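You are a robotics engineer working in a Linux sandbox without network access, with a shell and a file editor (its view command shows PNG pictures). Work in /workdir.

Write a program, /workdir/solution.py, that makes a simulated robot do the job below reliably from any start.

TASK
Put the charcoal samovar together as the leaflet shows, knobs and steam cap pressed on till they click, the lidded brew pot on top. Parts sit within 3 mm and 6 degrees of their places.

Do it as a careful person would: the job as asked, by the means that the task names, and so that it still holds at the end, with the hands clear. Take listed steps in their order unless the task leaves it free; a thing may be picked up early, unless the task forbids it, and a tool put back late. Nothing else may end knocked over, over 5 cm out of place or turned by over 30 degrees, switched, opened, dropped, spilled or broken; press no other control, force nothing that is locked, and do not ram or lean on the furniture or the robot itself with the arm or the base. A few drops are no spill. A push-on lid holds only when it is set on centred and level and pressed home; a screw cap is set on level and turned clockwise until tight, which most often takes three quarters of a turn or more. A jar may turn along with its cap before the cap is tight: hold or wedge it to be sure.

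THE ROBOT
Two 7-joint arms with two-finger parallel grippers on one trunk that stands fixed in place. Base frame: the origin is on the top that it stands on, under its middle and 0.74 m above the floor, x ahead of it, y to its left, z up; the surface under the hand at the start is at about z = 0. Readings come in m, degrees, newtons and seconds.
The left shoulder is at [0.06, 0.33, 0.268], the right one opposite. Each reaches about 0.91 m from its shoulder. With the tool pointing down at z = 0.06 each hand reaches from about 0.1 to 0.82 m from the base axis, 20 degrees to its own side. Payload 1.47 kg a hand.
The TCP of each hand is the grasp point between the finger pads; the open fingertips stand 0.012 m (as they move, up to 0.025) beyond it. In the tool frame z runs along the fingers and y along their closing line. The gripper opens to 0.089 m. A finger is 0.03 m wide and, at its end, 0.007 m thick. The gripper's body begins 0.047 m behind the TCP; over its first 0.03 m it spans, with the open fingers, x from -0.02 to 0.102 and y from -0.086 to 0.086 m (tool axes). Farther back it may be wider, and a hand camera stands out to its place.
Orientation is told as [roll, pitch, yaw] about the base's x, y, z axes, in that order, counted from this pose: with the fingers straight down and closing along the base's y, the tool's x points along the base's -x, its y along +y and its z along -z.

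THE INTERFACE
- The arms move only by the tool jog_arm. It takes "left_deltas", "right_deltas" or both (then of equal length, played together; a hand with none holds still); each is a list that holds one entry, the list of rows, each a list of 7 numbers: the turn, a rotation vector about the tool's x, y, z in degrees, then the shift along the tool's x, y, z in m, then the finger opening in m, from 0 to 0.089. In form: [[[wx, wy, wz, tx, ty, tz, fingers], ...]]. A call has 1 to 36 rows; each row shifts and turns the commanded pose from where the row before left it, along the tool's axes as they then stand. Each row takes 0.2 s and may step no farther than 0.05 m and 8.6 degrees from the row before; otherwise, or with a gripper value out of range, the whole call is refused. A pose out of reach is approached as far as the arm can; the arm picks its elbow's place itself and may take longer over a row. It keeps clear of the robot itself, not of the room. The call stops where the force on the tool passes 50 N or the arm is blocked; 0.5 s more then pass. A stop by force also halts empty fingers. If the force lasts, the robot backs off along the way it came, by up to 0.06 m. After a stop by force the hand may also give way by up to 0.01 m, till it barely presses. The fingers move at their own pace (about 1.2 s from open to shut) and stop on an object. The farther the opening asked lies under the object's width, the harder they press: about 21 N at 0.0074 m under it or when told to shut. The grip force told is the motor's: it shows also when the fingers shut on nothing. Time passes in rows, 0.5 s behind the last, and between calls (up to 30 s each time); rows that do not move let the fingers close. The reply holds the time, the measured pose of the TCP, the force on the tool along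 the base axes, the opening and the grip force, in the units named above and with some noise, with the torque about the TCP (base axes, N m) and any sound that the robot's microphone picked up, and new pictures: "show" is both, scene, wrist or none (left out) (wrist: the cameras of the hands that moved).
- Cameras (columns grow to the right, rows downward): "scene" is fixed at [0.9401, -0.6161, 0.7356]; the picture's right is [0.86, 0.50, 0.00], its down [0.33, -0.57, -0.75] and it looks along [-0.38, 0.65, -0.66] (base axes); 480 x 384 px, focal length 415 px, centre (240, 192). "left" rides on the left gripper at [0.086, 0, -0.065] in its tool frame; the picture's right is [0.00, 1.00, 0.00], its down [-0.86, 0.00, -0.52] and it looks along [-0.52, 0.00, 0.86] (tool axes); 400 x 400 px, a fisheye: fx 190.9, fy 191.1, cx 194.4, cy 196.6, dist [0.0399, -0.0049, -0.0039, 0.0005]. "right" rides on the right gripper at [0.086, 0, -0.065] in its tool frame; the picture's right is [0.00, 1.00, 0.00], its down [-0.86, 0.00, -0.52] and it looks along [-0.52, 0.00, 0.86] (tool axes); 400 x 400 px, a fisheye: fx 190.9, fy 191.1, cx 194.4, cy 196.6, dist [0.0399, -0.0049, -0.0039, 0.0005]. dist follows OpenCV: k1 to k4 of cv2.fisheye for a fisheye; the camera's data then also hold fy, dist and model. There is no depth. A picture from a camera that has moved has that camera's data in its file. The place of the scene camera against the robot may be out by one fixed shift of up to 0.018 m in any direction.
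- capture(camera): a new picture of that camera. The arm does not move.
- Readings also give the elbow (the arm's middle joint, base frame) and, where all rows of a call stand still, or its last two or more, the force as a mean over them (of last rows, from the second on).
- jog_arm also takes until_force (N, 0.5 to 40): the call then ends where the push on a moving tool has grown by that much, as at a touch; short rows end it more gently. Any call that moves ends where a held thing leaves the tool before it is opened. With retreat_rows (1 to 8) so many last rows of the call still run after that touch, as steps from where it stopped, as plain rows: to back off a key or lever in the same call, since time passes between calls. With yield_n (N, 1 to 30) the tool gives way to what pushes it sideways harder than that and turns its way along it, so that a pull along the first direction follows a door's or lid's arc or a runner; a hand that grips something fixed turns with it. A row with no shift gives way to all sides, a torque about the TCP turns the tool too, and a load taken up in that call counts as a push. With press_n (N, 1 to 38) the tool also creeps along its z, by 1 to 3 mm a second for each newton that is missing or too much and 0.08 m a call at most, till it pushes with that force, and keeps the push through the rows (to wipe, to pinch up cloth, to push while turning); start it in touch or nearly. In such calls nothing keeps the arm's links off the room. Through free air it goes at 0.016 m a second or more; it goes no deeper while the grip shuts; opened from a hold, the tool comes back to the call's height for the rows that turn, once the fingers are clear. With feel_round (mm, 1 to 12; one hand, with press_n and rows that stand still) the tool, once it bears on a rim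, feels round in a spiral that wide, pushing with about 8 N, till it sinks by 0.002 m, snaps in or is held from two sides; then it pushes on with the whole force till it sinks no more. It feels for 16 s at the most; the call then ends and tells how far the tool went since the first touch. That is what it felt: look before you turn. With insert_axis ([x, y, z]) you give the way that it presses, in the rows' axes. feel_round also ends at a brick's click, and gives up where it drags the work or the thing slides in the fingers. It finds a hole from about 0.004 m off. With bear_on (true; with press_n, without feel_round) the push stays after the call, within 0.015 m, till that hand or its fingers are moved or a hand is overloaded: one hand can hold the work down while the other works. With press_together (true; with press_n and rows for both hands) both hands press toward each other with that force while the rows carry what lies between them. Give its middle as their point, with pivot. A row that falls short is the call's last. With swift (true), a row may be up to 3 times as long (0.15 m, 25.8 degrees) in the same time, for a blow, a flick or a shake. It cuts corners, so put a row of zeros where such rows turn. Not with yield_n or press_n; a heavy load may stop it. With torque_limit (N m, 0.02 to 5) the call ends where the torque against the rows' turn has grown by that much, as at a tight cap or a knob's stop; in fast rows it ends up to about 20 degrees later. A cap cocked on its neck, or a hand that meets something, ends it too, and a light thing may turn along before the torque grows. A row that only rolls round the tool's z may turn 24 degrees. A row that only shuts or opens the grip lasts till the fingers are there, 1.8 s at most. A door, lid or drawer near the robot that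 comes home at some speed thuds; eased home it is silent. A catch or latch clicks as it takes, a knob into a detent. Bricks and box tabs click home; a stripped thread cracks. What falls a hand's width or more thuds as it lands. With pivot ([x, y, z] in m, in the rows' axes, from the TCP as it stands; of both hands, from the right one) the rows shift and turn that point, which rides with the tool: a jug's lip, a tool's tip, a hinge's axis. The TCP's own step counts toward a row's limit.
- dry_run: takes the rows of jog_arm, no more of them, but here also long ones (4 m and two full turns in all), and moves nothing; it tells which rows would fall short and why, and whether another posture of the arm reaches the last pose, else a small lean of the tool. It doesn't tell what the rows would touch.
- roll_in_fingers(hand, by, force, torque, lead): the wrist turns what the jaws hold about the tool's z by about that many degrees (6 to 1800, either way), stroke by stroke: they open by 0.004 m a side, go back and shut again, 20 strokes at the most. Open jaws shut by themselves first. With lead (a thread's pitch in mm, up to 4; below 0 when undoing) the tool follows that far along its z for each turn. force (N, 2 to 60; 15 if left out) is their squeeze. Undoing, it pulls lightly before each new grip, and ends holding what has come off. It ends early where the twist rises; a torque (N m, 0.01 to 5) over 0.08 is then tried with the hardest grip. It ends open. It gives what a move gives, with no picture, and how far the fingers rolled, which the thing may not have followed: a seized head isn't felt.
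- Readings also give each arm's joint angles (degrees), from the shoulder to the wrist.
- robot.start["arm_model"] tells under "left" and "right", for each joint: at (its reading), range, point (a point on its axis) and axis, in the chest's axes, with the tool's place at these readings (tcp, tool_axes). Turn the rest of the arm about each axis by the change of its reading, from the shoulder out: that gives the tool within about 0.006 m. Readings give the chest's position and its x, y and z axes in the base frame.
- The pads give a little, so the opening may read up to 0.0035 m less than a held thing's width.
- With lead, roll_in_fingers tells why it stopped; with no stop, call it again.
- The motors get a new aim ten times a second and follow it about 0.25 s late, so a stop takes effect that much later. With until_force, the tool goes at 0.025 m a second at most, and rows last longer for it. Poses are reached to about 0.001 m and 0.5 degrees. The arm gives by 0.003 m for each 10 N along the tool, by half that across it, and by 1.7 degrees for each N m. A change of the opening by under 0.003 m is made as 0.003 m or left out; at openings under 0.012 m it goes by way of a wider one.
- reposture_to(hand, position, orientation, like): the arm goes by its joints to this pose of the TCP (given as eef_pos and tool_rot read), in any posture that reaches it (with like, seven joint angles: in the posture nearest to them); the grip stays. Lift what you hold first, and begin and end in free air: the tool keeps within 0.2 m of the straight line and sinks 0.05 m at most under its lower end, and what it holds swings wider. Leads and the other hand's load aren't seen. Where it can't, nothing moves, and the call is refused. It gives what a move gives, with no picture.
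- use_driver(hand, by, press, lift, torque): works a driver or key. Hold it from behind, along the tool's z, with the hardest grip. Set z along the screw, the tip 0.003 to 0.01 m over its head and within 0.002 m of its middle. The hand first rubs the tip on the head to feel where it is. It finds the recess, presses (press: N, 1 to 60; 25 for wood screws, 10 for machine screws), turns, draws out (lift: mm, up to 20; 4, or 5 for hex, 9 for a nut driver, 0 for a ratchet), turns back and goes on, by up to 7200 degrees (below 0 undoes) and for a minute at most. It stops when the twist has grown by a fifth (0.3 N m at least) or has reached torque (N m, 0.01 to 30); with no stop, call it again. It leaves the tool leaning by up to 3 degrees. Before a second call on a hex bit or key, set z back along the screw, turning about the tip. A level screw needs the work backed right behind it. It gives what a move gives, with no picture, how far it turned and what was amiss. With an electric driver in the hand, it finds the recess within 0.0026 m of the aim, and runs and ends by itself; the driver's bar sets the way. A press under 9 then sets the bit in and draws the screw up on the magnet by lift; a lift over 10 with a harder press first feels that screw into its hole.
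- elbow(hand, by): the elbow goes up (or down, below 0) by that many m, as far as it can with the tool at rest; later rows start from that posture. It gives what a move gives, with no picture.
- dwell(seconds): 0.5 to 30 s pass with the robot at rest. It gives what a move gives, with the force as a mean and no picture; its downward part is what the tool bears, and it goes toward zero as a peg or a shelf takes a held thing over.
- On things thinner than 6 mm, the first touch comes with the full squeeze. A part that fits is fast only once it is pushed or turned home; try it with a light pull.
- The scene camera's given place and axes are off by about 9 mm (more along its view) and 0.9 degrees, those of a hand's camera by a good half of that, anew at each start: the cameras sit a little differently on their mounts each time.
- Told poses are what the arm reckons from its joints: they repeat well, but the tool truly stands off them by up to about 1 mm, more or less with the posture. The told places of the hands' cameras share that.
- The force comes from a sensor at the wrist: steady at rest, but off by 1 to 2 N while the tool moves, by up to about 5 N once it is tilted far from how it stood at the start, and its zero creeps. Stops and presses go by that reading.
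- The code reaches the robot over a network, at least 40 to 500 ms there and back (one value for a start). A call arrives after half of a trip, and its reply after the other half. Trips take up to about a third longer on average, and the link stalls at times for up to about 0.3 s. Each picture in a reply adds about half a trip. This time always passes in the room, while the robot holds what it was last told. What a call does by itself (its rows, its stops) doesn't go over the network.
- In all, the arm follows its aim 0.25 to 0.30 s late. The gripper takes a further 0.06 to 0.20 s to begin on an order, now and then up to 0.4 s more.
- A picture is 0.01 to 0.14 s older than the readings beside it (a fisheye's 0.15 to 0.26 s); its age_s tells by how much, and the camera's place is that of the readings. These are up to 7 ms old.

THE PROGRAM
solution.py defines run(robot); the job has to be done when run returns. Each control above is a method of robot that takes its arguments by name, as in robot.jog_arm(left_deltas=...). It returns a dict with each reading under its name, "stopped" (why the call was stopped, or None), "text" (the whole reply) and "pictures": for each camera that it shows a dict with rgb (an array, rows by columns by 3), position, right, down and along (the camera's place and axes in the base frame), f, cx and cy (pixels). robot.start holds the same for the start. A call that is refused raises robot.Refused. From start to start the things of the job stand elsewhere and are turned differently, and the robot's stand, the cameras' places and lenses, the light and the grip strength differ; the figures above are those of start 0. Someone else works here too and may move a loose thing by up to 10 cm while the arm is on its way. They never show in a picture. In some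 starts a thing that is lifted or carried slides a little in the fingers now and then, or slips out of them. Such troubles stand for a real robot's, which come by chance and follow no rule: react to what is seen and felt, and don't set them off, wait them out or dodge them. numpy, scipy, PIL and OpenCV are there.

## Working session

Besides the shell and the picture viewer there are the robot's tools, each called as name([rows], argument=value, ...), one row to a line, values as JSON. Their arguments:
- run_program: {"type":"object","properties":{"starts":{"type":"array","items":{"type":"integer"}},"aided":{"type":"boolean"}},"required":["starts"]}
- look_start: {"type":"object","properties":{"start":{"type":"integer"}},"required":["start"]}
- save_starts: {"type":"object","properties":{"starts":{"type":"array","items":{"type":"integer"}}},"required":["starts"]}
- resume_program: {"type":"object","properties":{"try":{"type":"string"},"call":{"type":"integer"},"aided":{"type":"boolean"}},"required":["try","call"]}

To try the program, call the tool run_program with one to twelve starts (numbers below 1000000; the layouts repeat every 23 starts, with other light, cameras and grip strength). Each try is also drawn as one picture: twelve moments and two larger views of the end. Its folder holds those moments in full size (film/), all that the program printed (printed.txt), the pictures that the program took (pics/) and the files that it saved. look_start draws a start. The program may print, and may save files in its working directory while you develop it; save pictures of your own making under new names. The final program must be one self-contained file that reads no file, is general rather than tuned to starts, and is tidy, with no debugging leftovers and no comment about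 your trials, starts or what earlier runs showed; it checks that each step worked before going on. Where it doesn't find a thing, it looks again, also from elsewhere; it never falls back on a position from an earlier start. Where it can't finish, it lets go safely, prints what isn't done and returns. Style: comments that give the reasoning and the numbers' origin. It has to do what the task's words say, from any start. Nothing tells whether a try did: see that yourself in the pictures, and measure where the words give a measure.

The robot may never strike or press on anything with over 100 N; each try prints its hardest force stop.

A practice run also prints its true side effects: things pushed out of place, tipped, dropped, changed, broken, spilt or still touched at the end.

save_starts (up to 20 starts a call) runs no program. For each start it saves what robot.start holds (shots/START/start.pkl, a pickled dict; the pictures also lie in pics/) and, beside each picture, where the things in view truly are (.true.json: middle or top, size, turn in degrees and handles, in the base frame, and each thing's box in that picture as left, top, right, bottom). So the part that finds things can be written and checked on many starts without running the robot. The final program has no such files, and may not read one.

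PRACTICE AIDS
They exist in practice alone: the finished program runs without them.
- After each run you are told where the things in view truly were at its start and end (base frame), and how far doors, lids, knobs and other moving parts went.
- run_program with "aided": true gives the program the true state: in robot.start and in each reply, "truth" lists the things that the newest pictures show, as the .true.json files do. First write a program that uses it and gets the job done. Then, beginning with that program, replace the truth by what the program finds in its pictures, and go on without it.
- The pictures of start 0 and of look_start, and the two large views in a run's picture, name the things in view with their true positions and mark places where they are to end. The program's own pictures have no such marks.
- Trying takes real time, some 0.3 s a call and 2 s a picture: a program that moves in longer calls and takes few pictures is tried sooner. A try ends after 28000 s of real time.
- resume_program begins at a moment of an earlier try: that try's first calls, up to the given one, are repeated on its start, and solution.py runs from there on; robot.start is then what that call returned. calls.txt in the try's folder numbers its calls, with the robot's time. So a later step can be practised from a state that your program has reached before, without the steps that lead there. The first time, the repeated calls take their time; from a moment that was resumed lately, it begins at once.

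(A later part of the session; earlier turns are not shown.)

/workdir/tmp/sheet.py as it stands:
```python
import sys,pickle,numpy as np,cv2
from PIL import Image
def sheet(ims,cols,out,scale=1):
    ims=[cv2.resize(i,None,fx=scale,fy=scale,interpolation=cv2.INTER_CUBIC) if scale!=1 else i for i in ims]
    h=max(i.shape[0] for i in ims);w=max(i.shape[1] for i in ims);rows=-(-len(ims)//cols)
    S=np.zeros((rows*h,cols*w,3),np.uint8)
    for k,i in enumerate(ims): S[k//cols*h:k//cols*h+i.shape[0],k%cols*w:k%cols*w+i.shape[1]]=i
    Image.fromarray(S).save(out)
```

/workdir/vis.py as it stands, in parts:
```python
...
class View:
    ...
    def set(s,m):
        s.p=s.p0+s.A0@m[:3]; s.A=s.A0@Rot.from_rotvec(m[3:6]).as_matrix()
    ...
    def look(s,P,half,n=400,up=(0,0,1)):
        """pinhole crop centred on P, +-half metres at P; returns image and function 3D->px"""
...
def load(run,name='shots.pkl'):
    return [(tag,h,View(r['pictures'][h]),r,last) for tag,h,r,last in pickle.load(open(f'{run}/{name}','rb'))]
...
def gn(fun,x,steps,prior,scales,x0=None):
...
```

run_program(starts=[14], aided=true)

```text
start 14: the program ran to its end; ended at 282 s after 259 calls; force stops 0; side effects: none; picture: runs/007_start14/film.png
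truly, at the start (base frame, m): charcoal samovar middle [0.521, -0.04, 0.075], turned -54.0 degrees; copper flue middle [0.432, -0.243, 0.07], turned -76.0 degrees; ring lid middle [0.438, 0.214, 0.026], turned -178.0 degrees; tap key middle [0.669, -0.287, 0.037], turned -49.0 degrees; wooden grip middle [0.434, -0.338, 0.019], turned 49.0 degrees; wooden grip middle [0.647, -0.444, 0.019], turned -75.0 degrees; samovar crown middle [0.512, 0.325, 0.027], turned -73.0 degrees; little brew pot middle [0.652, 0.215, 0.036], turned -100.0 degrees; brew pot lid middle [0.674, 0.366, 0.018], turned -130.0 degrees; black lid knob middle [0.516, -0.424, 0.021], turned 180.0 degrees; black lid knob middle [0.618, -0.312, 0.021], turned -68.0 degrees; steam cap middle [0.53, -0.328, 0.019], turned -136.0 degrees; samovar leaflet middle [0.213, -0.047, 0.133], turned 86.0 degrees; drying board middle [0.54, 0.235, 0.005], turned 90.0 degrees; polishing board middle [0.55, -0.33, 0.015], turned 88.0 degrees
truly, at the end (base frame, m): charcoal samovar middle [0.521, -0.04, 0.075], turned -54.0 degrees; copper flue middle [0.432, -0.243, 0.07], turned -76.0 degrees; ring lid middle [0.516, 0.169, 0.026], turned -177.0 degrees; tap key middle [0.669, -0.287, 0.037], turned -49.0 degrees; wooden grip middle [0.434, -0.338, 0.019], turned 49.0 degrees; wooden grip middle [0.647, -0.444, 0.019], turned -75.0 degrees; samovar crown middle [0.512, 0.325, 0.027], turned -73.0 degrees; little brew pot middle [0.652, 0.215, 0.036], turned -100.0 degrees; brew pot lid middle [0.674, 0.366, 0.018], turned -130.0 degrees; black lid knob middle [0.516, -0.424, 0.021], turned 180.0 degrees; black lid knob middle [0.618, -0.312, 0.021], turned -68.0 degrees; steam cap middle [0.53, -0.328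, 0.019], turned -136.0 degrees; drying board middle [0.54, 0.235, 0.005], turned 90.0 degrees; teal cloth middle [0.621, 0.576, 0.018], its own corners [[0.64, 0.57, 0.001], [0.684, 0.505, 0.015], [0.633, 0.473, 0.009], [0.545, 0.656, 0.001]], 30% lying open; glass holder middle [0.422, 0.508, 0.038], turned 90.0 degrees; polishing board middle [0.55, -0.33, 0.015], turned 88.0 degrees
STOPPED stopped in row 5 (right hand): the arm was blocked (upper arm on something outside); the commanded pose is now the measured one
STOPPED stopped in row 5 (right hand): the arm was blocked (upper arm on something outside); the commanded pose is now the measured one
STOPPED stopped in row 7 (right hand): the arm was blocked (upper arm on something outside); the commanded pose is now the measured one
STOPPED stopped in row 5 (right hand): the arm was blocked (upper arm on something outside); the commanded pose is now the measured one
STOPPED stopped in row 8 (right hand): the arm was blocked (upper arm on something outside); the commanded pose is now the measured one
STOPPED stopped in row 4 (right hand): the arm was blocked (upper arm on something outside); the commanded pose is now the measured one
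```

```bash
cd /workdir; python3 -c "
import sys;sys.path.insert(0,'tmp')
from sheet import *
S=pickle.load(open('runs/007_start14/shots.pkl','rb'))
for k,(tag,h,r,l) in enumerate(S):
    if k>=20: print(k,tag,h,l['t'],l[h+'_eef_pos'],l[h+'_tool_rot'],l[h+'_joint angles'],l[h+'_elbow'],[t['centre'] for t in r['truth'] if t['name']=='ring lid'])
ims=[s[2]['pictures']['right']['rgb'][::-1,::-1][80:300,90:310] for s in S if s[0]=='hand']
sheet(ims,5,'tmp/a.png',1.7)
"
```

```text
20 tap key right 52.5 [0.6795, -0.2688, 0.0763] [-0.1, -3.8, 60.3] [21.6, 39.4, -21.3, 90.1, 21.0, 52.0, 111.8] [0.275, -0.2649, 0.463] [[0.438, 0.214, 0.026]]
21 tap key right 54.6 [0.6755, -0.2762, 0.0751] [0.1, -40.7, 59.8] [-3.7, 32.5, 0.2, 105.8, 63.7, 40.5, 66.4] [0.261, -0.3431, 0.487] [[0.438, 0.214, 0.026]]
22 tap key right 61.3 [0.6587, -0.2678, 0.0762] [-0.1, -3.9, 120.0] [7.9, 36.1, -3.9, 91.8, 7.3, 53.9, 60.4] [0.2741, -0.3039, 0.4739] [[0.438, 0.214, 0.026]]
23 tap key right 63.6 [0.6647, -0.274, 0.0796] [-0.4, -37.8, 120.4] [-9.7, 56.5, 6.4, 59.9, 24.9, 87.4, 48.2] [0.33, -0.37, 0.386] [[0.438, 0.214, 0.026]]
24 tap key right 69.4 [0.6478, -0.2871, 0.0757] [0.2, -3.7, 179.8] [-0.9, 35.5, 6.2, 92.7, -4.2, 55.8, 6.9] [0.2729, -0.3279, 0.476] [[0.438, 0.214, 0.026]]
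25 tap key right 76.5 [0.6583, -0.3063, 0.0768] [0.0, -3.8, -120.0] [-6.7, 36.5, 12.4, 91.9, -12.8, 55.1, -48.9] [0.2751, -0.3438, 0.4732] [[0.438, 0.214, 0.026]]
26 tap key right 78.6 [0.6632, -0.3015, 0.0803] [0.1, -31.5, -120.5] [9.7, 54.8, 3.6, 60.2, -25.6, 88.2, -41.0] [0.3248, -0.2809, 0.3941] [[0.438, 0.214, 0.026]]
27 tap key right 85.8 [0.6791, -0.3049, 0.0768] [0.0, -3.7, -59.9] [-10.0, 38.4, 16.8, 90.3, -17.4, 52.1, -106.3] [0.281, -0.3541, 0.4661] [[0.438, 0.214, 0.026]]
28 tap key right 87.9 [0.6748, -0.2975, 0.0747] [0.0, -40.6, -60.0] [15.8, 34.6, -3.1, 102.2, -56.5, 46.0, -64.7] [0.262, -0.276, 0.48] [[0.438, 0.214, 0.026]]
29 tap key right 93.8 [0.6899, -0.2868, 0.0759] [-0.3, -3.6, 0.2] [-7.9, 39.1, 15.0, 89.6, -13.1, 49.4, -168.3] [0.2841, -0.3471, 0.4629] [[0.438, 0.214, 0.026]]
30 tap key right 95.9 [0.6808, -0.2864, 0.0743] [0.3, -40.5, -0.3] [19.8, 32.2, -21.8, 123.5, -29.0, -16.8, -143.5] [0.252, -0.282, 0.4899] [[0.438, 0.214, 0.026]]
31 wooden grip right 101.5 [0.6685, -0.4439, 0.0578] [-0.2, -3.8, -0.1] [-43.6, 46.3, 41.8, 92.4, -36.9, 51.7, -168.9] [0.2569, -0.4699, 0.4421] [[0.438, 0.214, 0.026]]
32 wooden grip right 104.3 [0.6591, -0.4441, 0.0567] [-0.3, -40.8, 0.2] [-6.7, 35.8, -18.0, 119.1, -57.6, -25.9, -134.8] [0.269, -0.371, 0.4759] [[0.438, 0.214, 0.026]]
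33 wooden grip right 112.2 [0.6519, -0.4542, 0.063] [0.3, -39.4, -59.3] [37.0, 71.0, -70.6, 78.6, -135.6, -41.2, 36.1] [0.3159, -0.1991, 0.3469] [[0.438, 0.214, 0.026]]
34 wooden grip right 127.8 [0.6552, -0.4315, 0.0833] [0.1, -37.7, 54.2] [-18.5, 63.7, -17.9, 55.4, -121.0, -68.8, -106.5] [0.325, -0.4358, 0.3531] [[0.438, 0.214, 0.026]]
35 steam cap right 137.4 [0.55, -0.3284, 0.0571] [-0.1, -3.4, 0.0] [36.9, 58.6, -64.2, 92.0, -121.0, -64.4, -41.8] [0.2981, -0.211, 0.401] [[0.438, 0.214, 0.026]]
36 steam cap right 146.4 [0.5191, -0.3462, 0.0595] [-0.1, -3.8, -120.0] [39.4, 61.5, -69.1, 94.4, -122.8, -68.7, 77.0] [0.2969, -0.199, 0.391] [[0.438, 0.214, 0.026]]
37 steam cap right 148.9 [0.5243, -0.3391, 0.0648] [0.6, -21.1, -119.9] [40.4, 70.1, -68.8, 77.4, -136.6, -75.5, 95.5] [0.3058, -0.1839, 0.3499] [[0.438, 0.214, 0.026]]
38 copper flue right 160.9 [0.4279, -0.2432, 0.1414] [0.0, 0.9, 179.7] [69.6, 37.2, -77.5, 115.2, -137.9, -62.0, 153.1] [0.1729, -0.173, 0.4939] [[0.438, 0.214, 0.026]]
39 copper flue right 167.9 [0.4346, -0.2471, 0.1419] [0.0, 1.2, -60.3] [50.5, 24.6, -50.2, 110.0, -156.2, -56.7, 49.5] [0.188, -0.2379, 0.521] [[0.438, 0.214, 0.026]]
40 ring lid left 178.4 [0.4592, 0.2122, 0.0716] [-0.1, 3.5, 0.1] [66.5, 11.5, -50.3, 136.0, 15.1, 41.1, -175.2] [0.1328, 0.2631, 0.549] [[0.493, 0.182, 0.026]]
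41 ring lid left 183.8 [0.4482, 0.2328, 0.0708] [0.2, 3.3, 60.0] [57.7, 5.2, -44.3, 141.5, 11.4, 36.4, -115.9] [0.125, 0.2951, 0.5561] [[0.516, 0.169, 0.026]]
42 ring lid left 189.3 [0.427, 0.2325, 0.0714] [0.3, 2.8, 120.1] [49.1, -1.5, -35.1, 148.6, 2.6, 30.9, -48.2] [0.106, 0.3229, 0.562] [[0.516, 0.169, 0.026]]
43 ring lid left 194.8 [0.4174, 0.2138, 0.0716] [0.0, 3.0, 180.0] [35.4, -2.6, -17.3, 150.3, -3.4, 29.4, 21.0] [0.0989, 0.321, 0.563] [[0.516, 0.169, 0.026]]
44 ring lid left 200.6 [0.4278, 0.1962, 0.0716] [-0.2, 3.2, -120.3] [26.5, 1.4, -5.4, 144.9, -5.5, 33.5, 85.4] [0.1151, 0.3081, 0.5602] [[0.516, 0.169, 0.026]]
45 ring lid left 206.0 [0.4489, 0.196, 0.0712] [-0.1, 3.4, -60.1] [21.6, 6.2, -1.8, 138.1, -3.1, 38.4, 142.2] [0.138, 0.301, 0.554] [[0.516, 0.169, 0.026]]
46 samovar crown left 210.5 [0.5227, 0.3069, 0.0721] [0.2, 3.1, -59.5] [16.0, 14.0, -12.3, 127.8, 0.4, 40.2, 124.1] [0.1787, 0.3079, 0.54] [[0.516, 0.169, 0.026]]
47 samovar crown left 212.7 [0.5117, 0.3257, 0.0692] [0.3, -40.9, -60.4] [-9.8, 11.4, -2.5, 138.1, 71.7, 41.6, 46.7] [0.167, 0.351, 0.5449] [[0.516, 0.169, 0.026]]
48 samovar crown left 219.9 [0.4915, 0.3249, 0.0722] [0.3, 3.0, -180.0] [-1.7, 6.4, 2.3, 139.1, 0.0, 31.4, 0.6] [0.145, 0.33, 0.553] [[0.516, 0.169, 0.026]]
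49 samovar crown left 222.2 [0.5122, 0.3248, 0.0692] [-0.5, -40.8, -179.6] [-0.7, 42.3, 1.8, 84.7, -0.8, 93.9, 1.4] [0.2958, 0.331, 0.4501] [[0.516, 0.169, 0.026]]
50 samovar crown left 229.3 [0.5225, 0.3438, 0.0721] [0.0, 3.2, 60.0] [-12.4, 13.8, 9.8, 127.8, 0.5, 40.3, -123.2] [0.1791, 0.3469, 0.5398] [[0.516, 0.169, 0.026]]
51 little brew pot left 238.9 [0.6528, 0.2154, 0.0776] [0.2, -41.1, -120.0] [-4.6, 54.3, 4.5, 65.2, 30.8, 85.0, 49.3] [0.328, 0.3479, 0.3971] [[0.516, 0.169, 0.026]]
52 brew pot lid left 245.0 [0.6846, 0.3474, 0.0633] [-0.1, 3.2, -60.2] [9.8, 42.5, -14.0, 84.5, 8.1, 55.7, 114.4] [0.2943, 0.302, 0.45] [[0.516, 0.169, 0.026]]
53 brew pot lid left 247.3 [0.6726, 0.367, 0.0608] [0.1, -40.7, -60.2] [-23.2, 36.6, 11.4, 102.5, 52.3, 42.4, 65.1] [0.262, 0.4059, 0.473] [[0.516, 0.169, 0.026]]
54 brew pot lid left 253.5 [0.6631, 0.3474, 0.0625] [-0.1, 3.4, -120.0] [-6.4, 35.7, 6.7, 96.0, -9.3, 47.2, 65.2] [0.2731, 0.348, 0.4759] [[0.516, 0.169, 0.026]]
55 brew pot lid left 255.7 [0.6759, 0.3669, 0.0627] [0.7, -40.5, -120.3] [-19.4, 78.7, 21.0, 24.0, 10.0, 105.2, 50.3] [0.346, 0.4109, 0.2768] [[0.516, 0.169, 0.026]]
56 brew pot lid left 261.2 [0.6528, 0.365, 0.064] [0.0, 3.2, -179.8] [-22.5, 34.9, 22.0, 100.4, -17.3, 44.8, 7.9] [0.259, 0.391, 0.4811] [[0.516, 0.169, 0.026]]
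57 brew pot lid left 268.3 [0.6642, 0.3838, 0.064] [0.0, 3.3, 119.9] [-31.1, 40.5, 30.8, 94.1, -21.5, 50.3, -53.1] [0.2661, 0.423, 0.4613] [[0.516, 0.169, 0.026]]
58 brew pot lid left 273.9 [0.6846, 0.3837, 0.0627] [0.0, 3.2, 60.1] [-32.7, 49.3, 37.8, 82.3, -29.1, 60.7, -109.5] [0.2871, 0.437, 0.4278] [[0.516, 0.169, 0.026]]
59 brew pot lid left 279.3 [0.6954, 0.3667, 0.063] [0.2, 3.2, -0.1] [-32.6, 55.5, 45.7, 75.9, -39.7, 68.3, -163.2] [0.3009, 0.44, 0.404] [[0.516, 0.169, 0.026]]
60 brew pot lid left 281.6 [0.6719, 0.367, 0.0603] [0.3, -40.7, -0.2] [-39.5, 37.8, 30.9, 109.9, -120.3, 6.0, -82.2] [0.2431, 0.446, 0.4719] [[0.516, 0.169, 0.026]]
```

View /workdir/tmp/a.png

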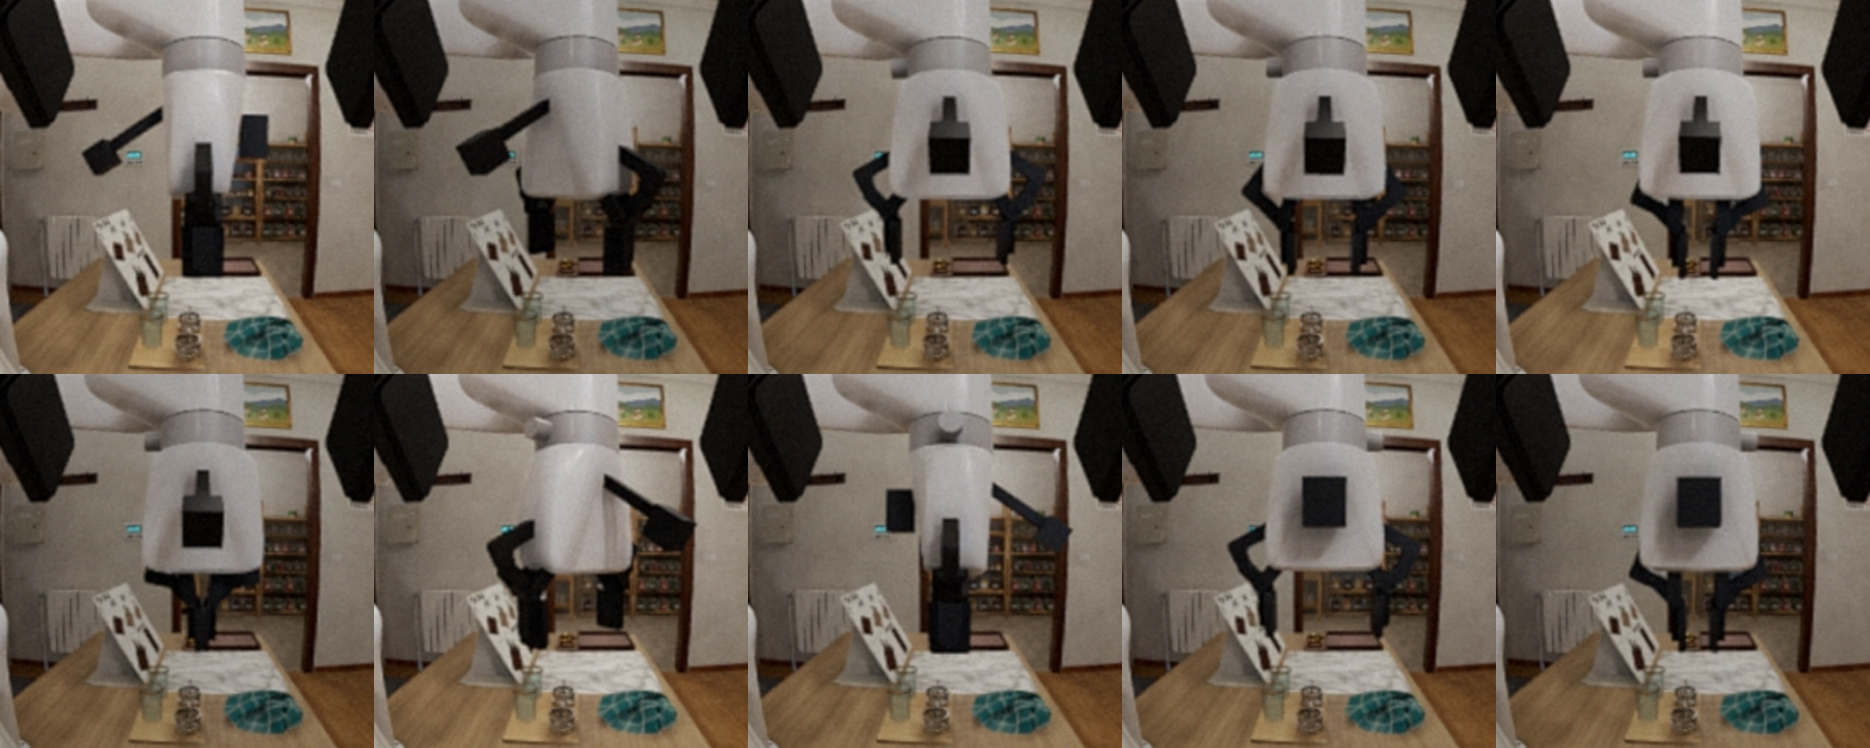

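View /workdir/runs/007_start14/film.png

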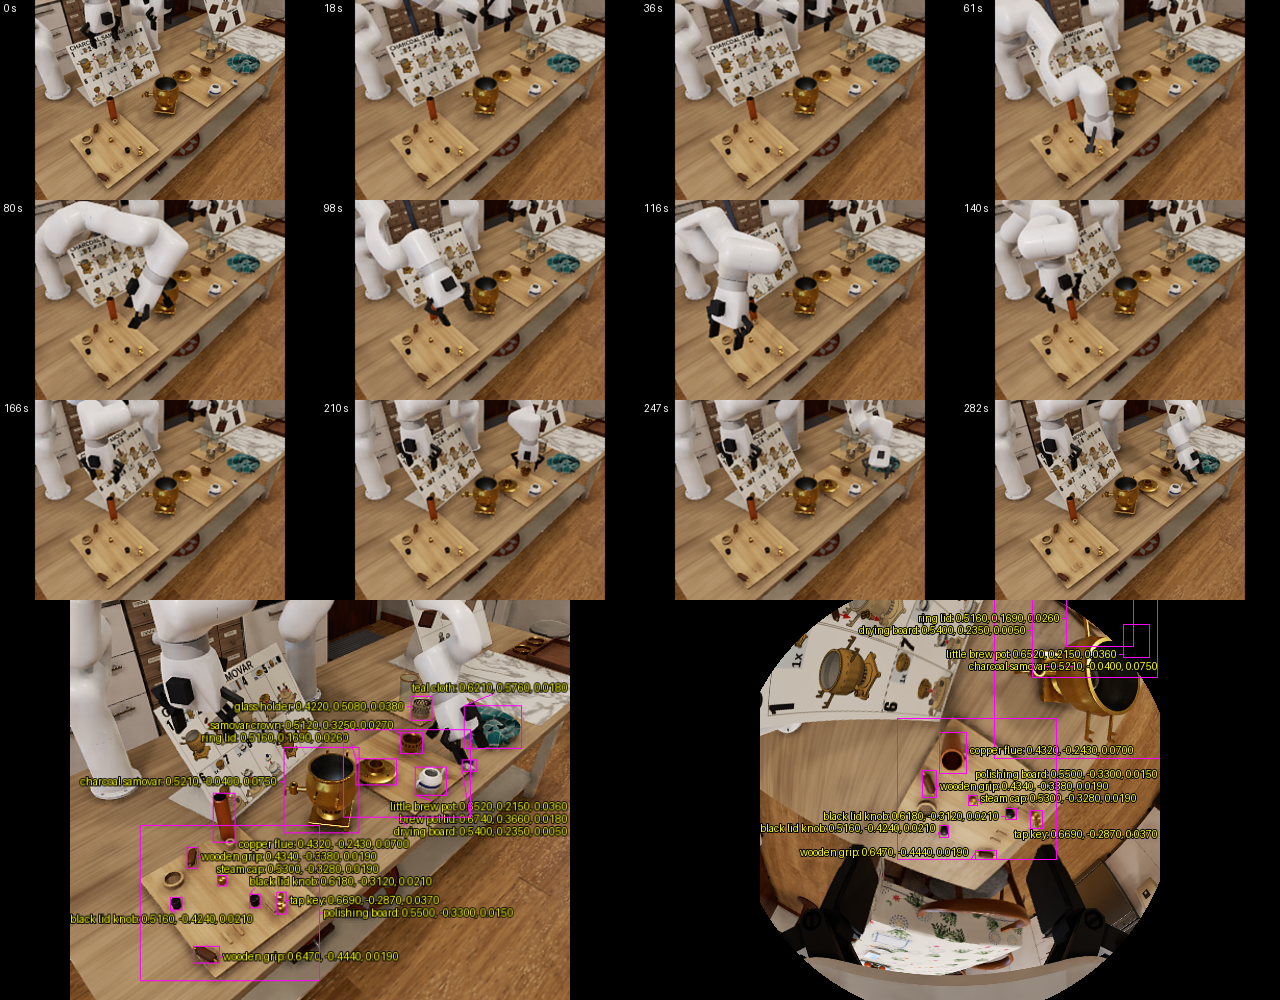

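```bash
cd /workdir
cat > tmp/p1.py <<'E'
import sys;sys.path.insert(0,'.');sys.path.insert(0,'tmp')
from vis import *
from sheet import sheet
S=load('runs/007_start14')
mr=np.r_[-.00035,-.001,.0119,np.radians([.75,.81,-.07])]
def crop(k,half,n=360):
    tag,h,v,r,l=S[k]
    if h=='right': v.set(mr)
    c=[np.array(t['centre']) for t in r['truth'] if t['name']==tag]
    c=min(c,key=lambda c:np.linalg.norm(c[:2]-l[h+'_eef_pos'][:2])) if c else np.array([.652,.215,.036])
    im=v.look(c,half,n)[0]; return (255*(im/255.)**.75).astype(np.uint8)
sheet([crop(k,.034) for k in (20,21,22,23,26,27,28,30,31,32,33,34,35,37)]+[crop(38,.06)],5,'tmp/a.png')
sheet([crop(k,.065) for k in (41,42,44,45)]+[crop(k,.04) for k in (46,47,49)]+[crop(51,.06)]+[crop(k,.03) for k in (52,53,55,57,60)],5,'tmp/b.png')
E
python3 tmp/p1.py
```

```text
(no output)
```

View /workdir/tmp/a.png

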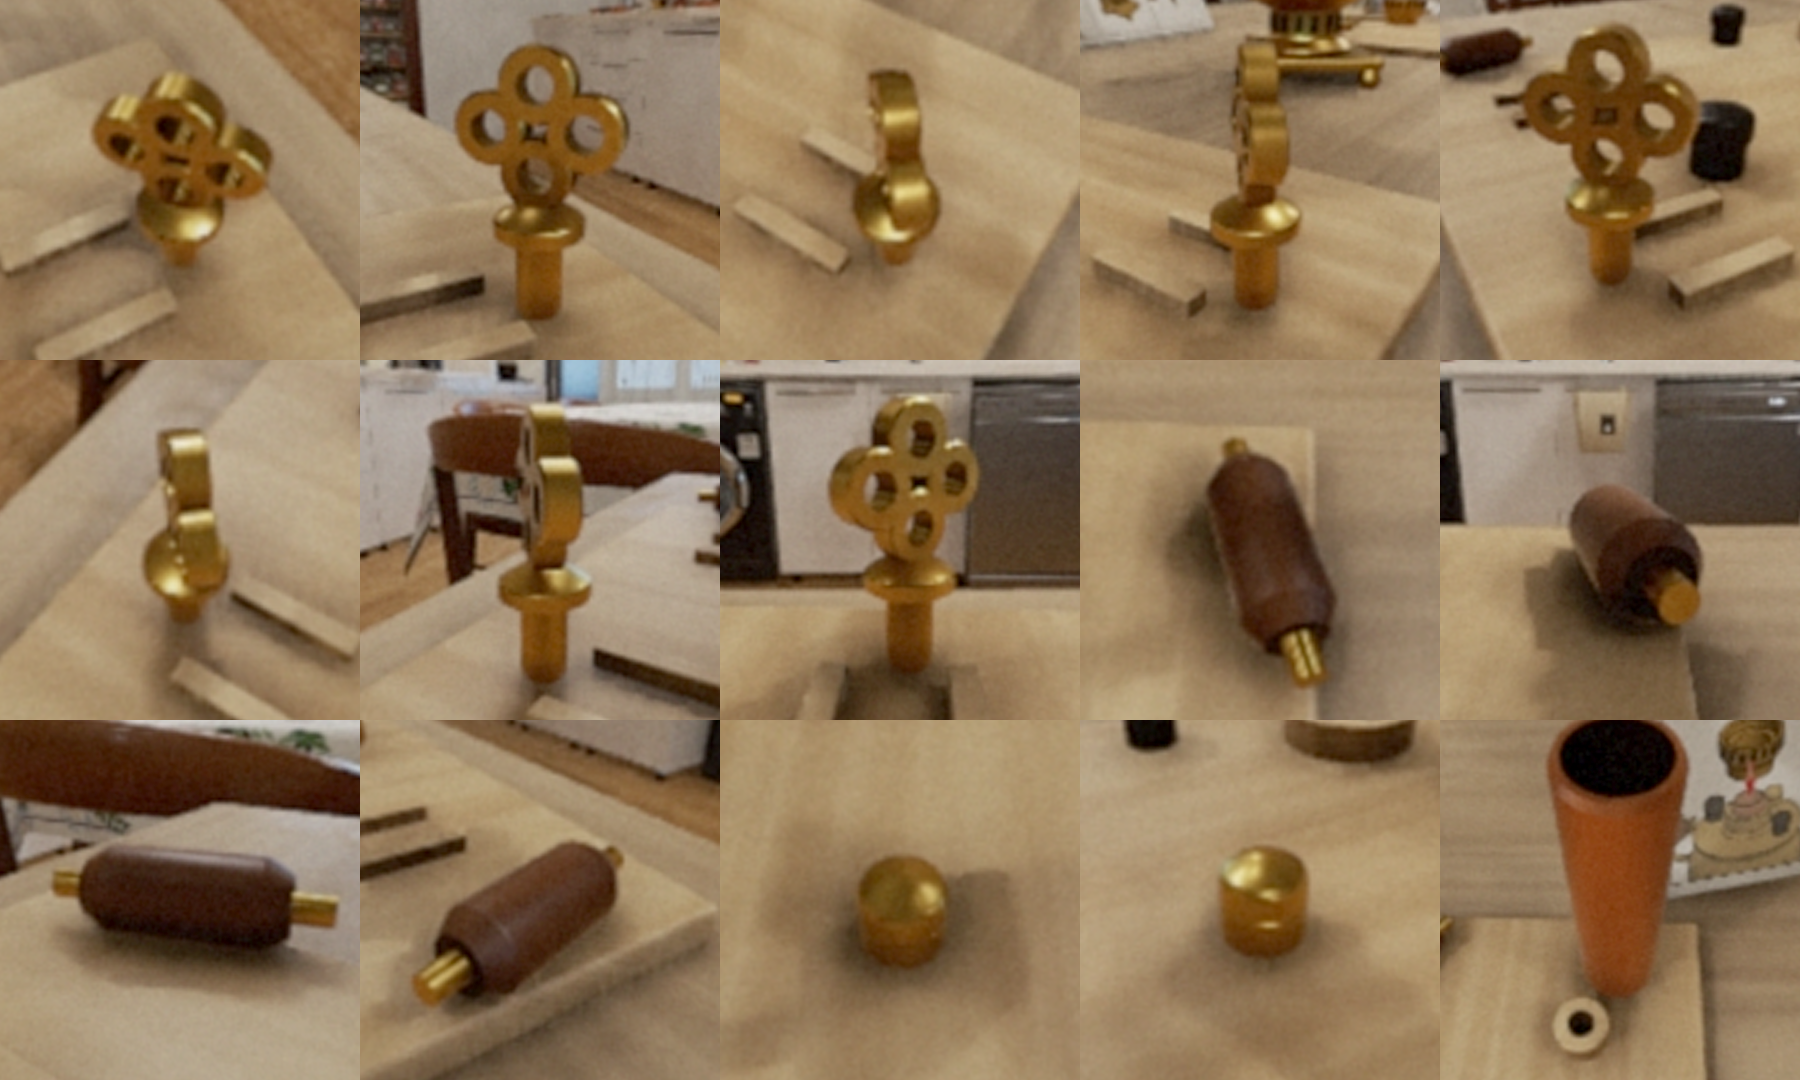

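View /workdir/tmp/b.png

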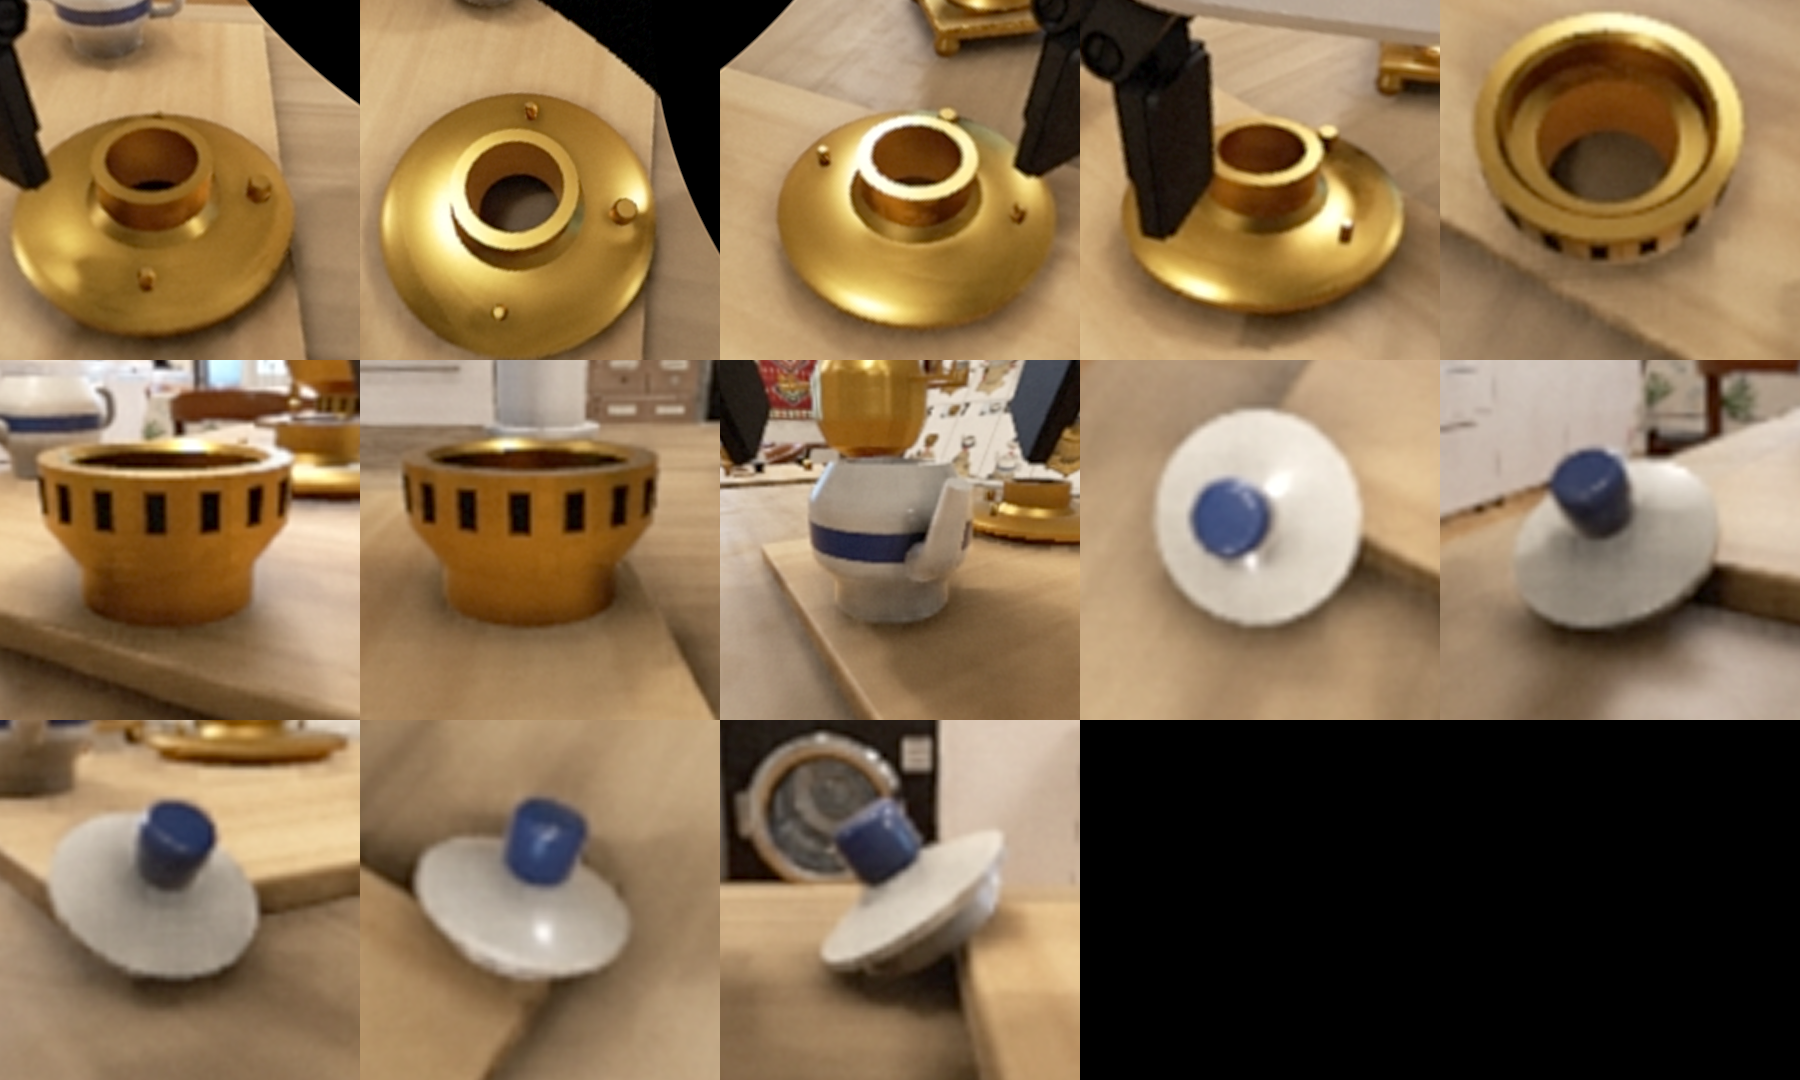

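```bash
cd /workdir; cat > tmp/p2.py <<'E'
import sys;sys.path.insert(0,'.');sys.path.insert(0,'tmp')
from vis import *
from sheet import sheet
S=load('runs/006_start14')
mr=np.r_[-.00035,-.001,.0119,np.radians([.75,.81,-.07])]
Rz=Rot.from_euler('z',-54,degrees=True).as_matrix(); c=np.array([.521,-.04,0])
def crop(k,P,half,n=450):
    v=S[k][2]; v.set(mr)
    im=v.look(c+Rz@np.array(P),half,n)[0]; return (255*(im/255.)**.7).astype(np.uint8)
sheet([crop(9,[-.085,0,.115],.04),crop(12,[.085,0,.115],.04),crop(21,[-.085,0,.115],.04),crop(1,[.085,0,.115],.045),
 crop(18,[0,-.085,.075],.04),crop(21,[0,-.085,.075],.04),crop(20,[0,-.085,.075],.04),crop(11,[0,0,.065],.05),
 crop(12,[0,0,.075],.1),crop(18,[0,0,.075],.1),crop(19,[0,0,.075],.08),crop(20,[0,0,.14],.07)],4,'tmp/a.png')
E
python3 tmp/p2.py
```

```text
(no output)
```

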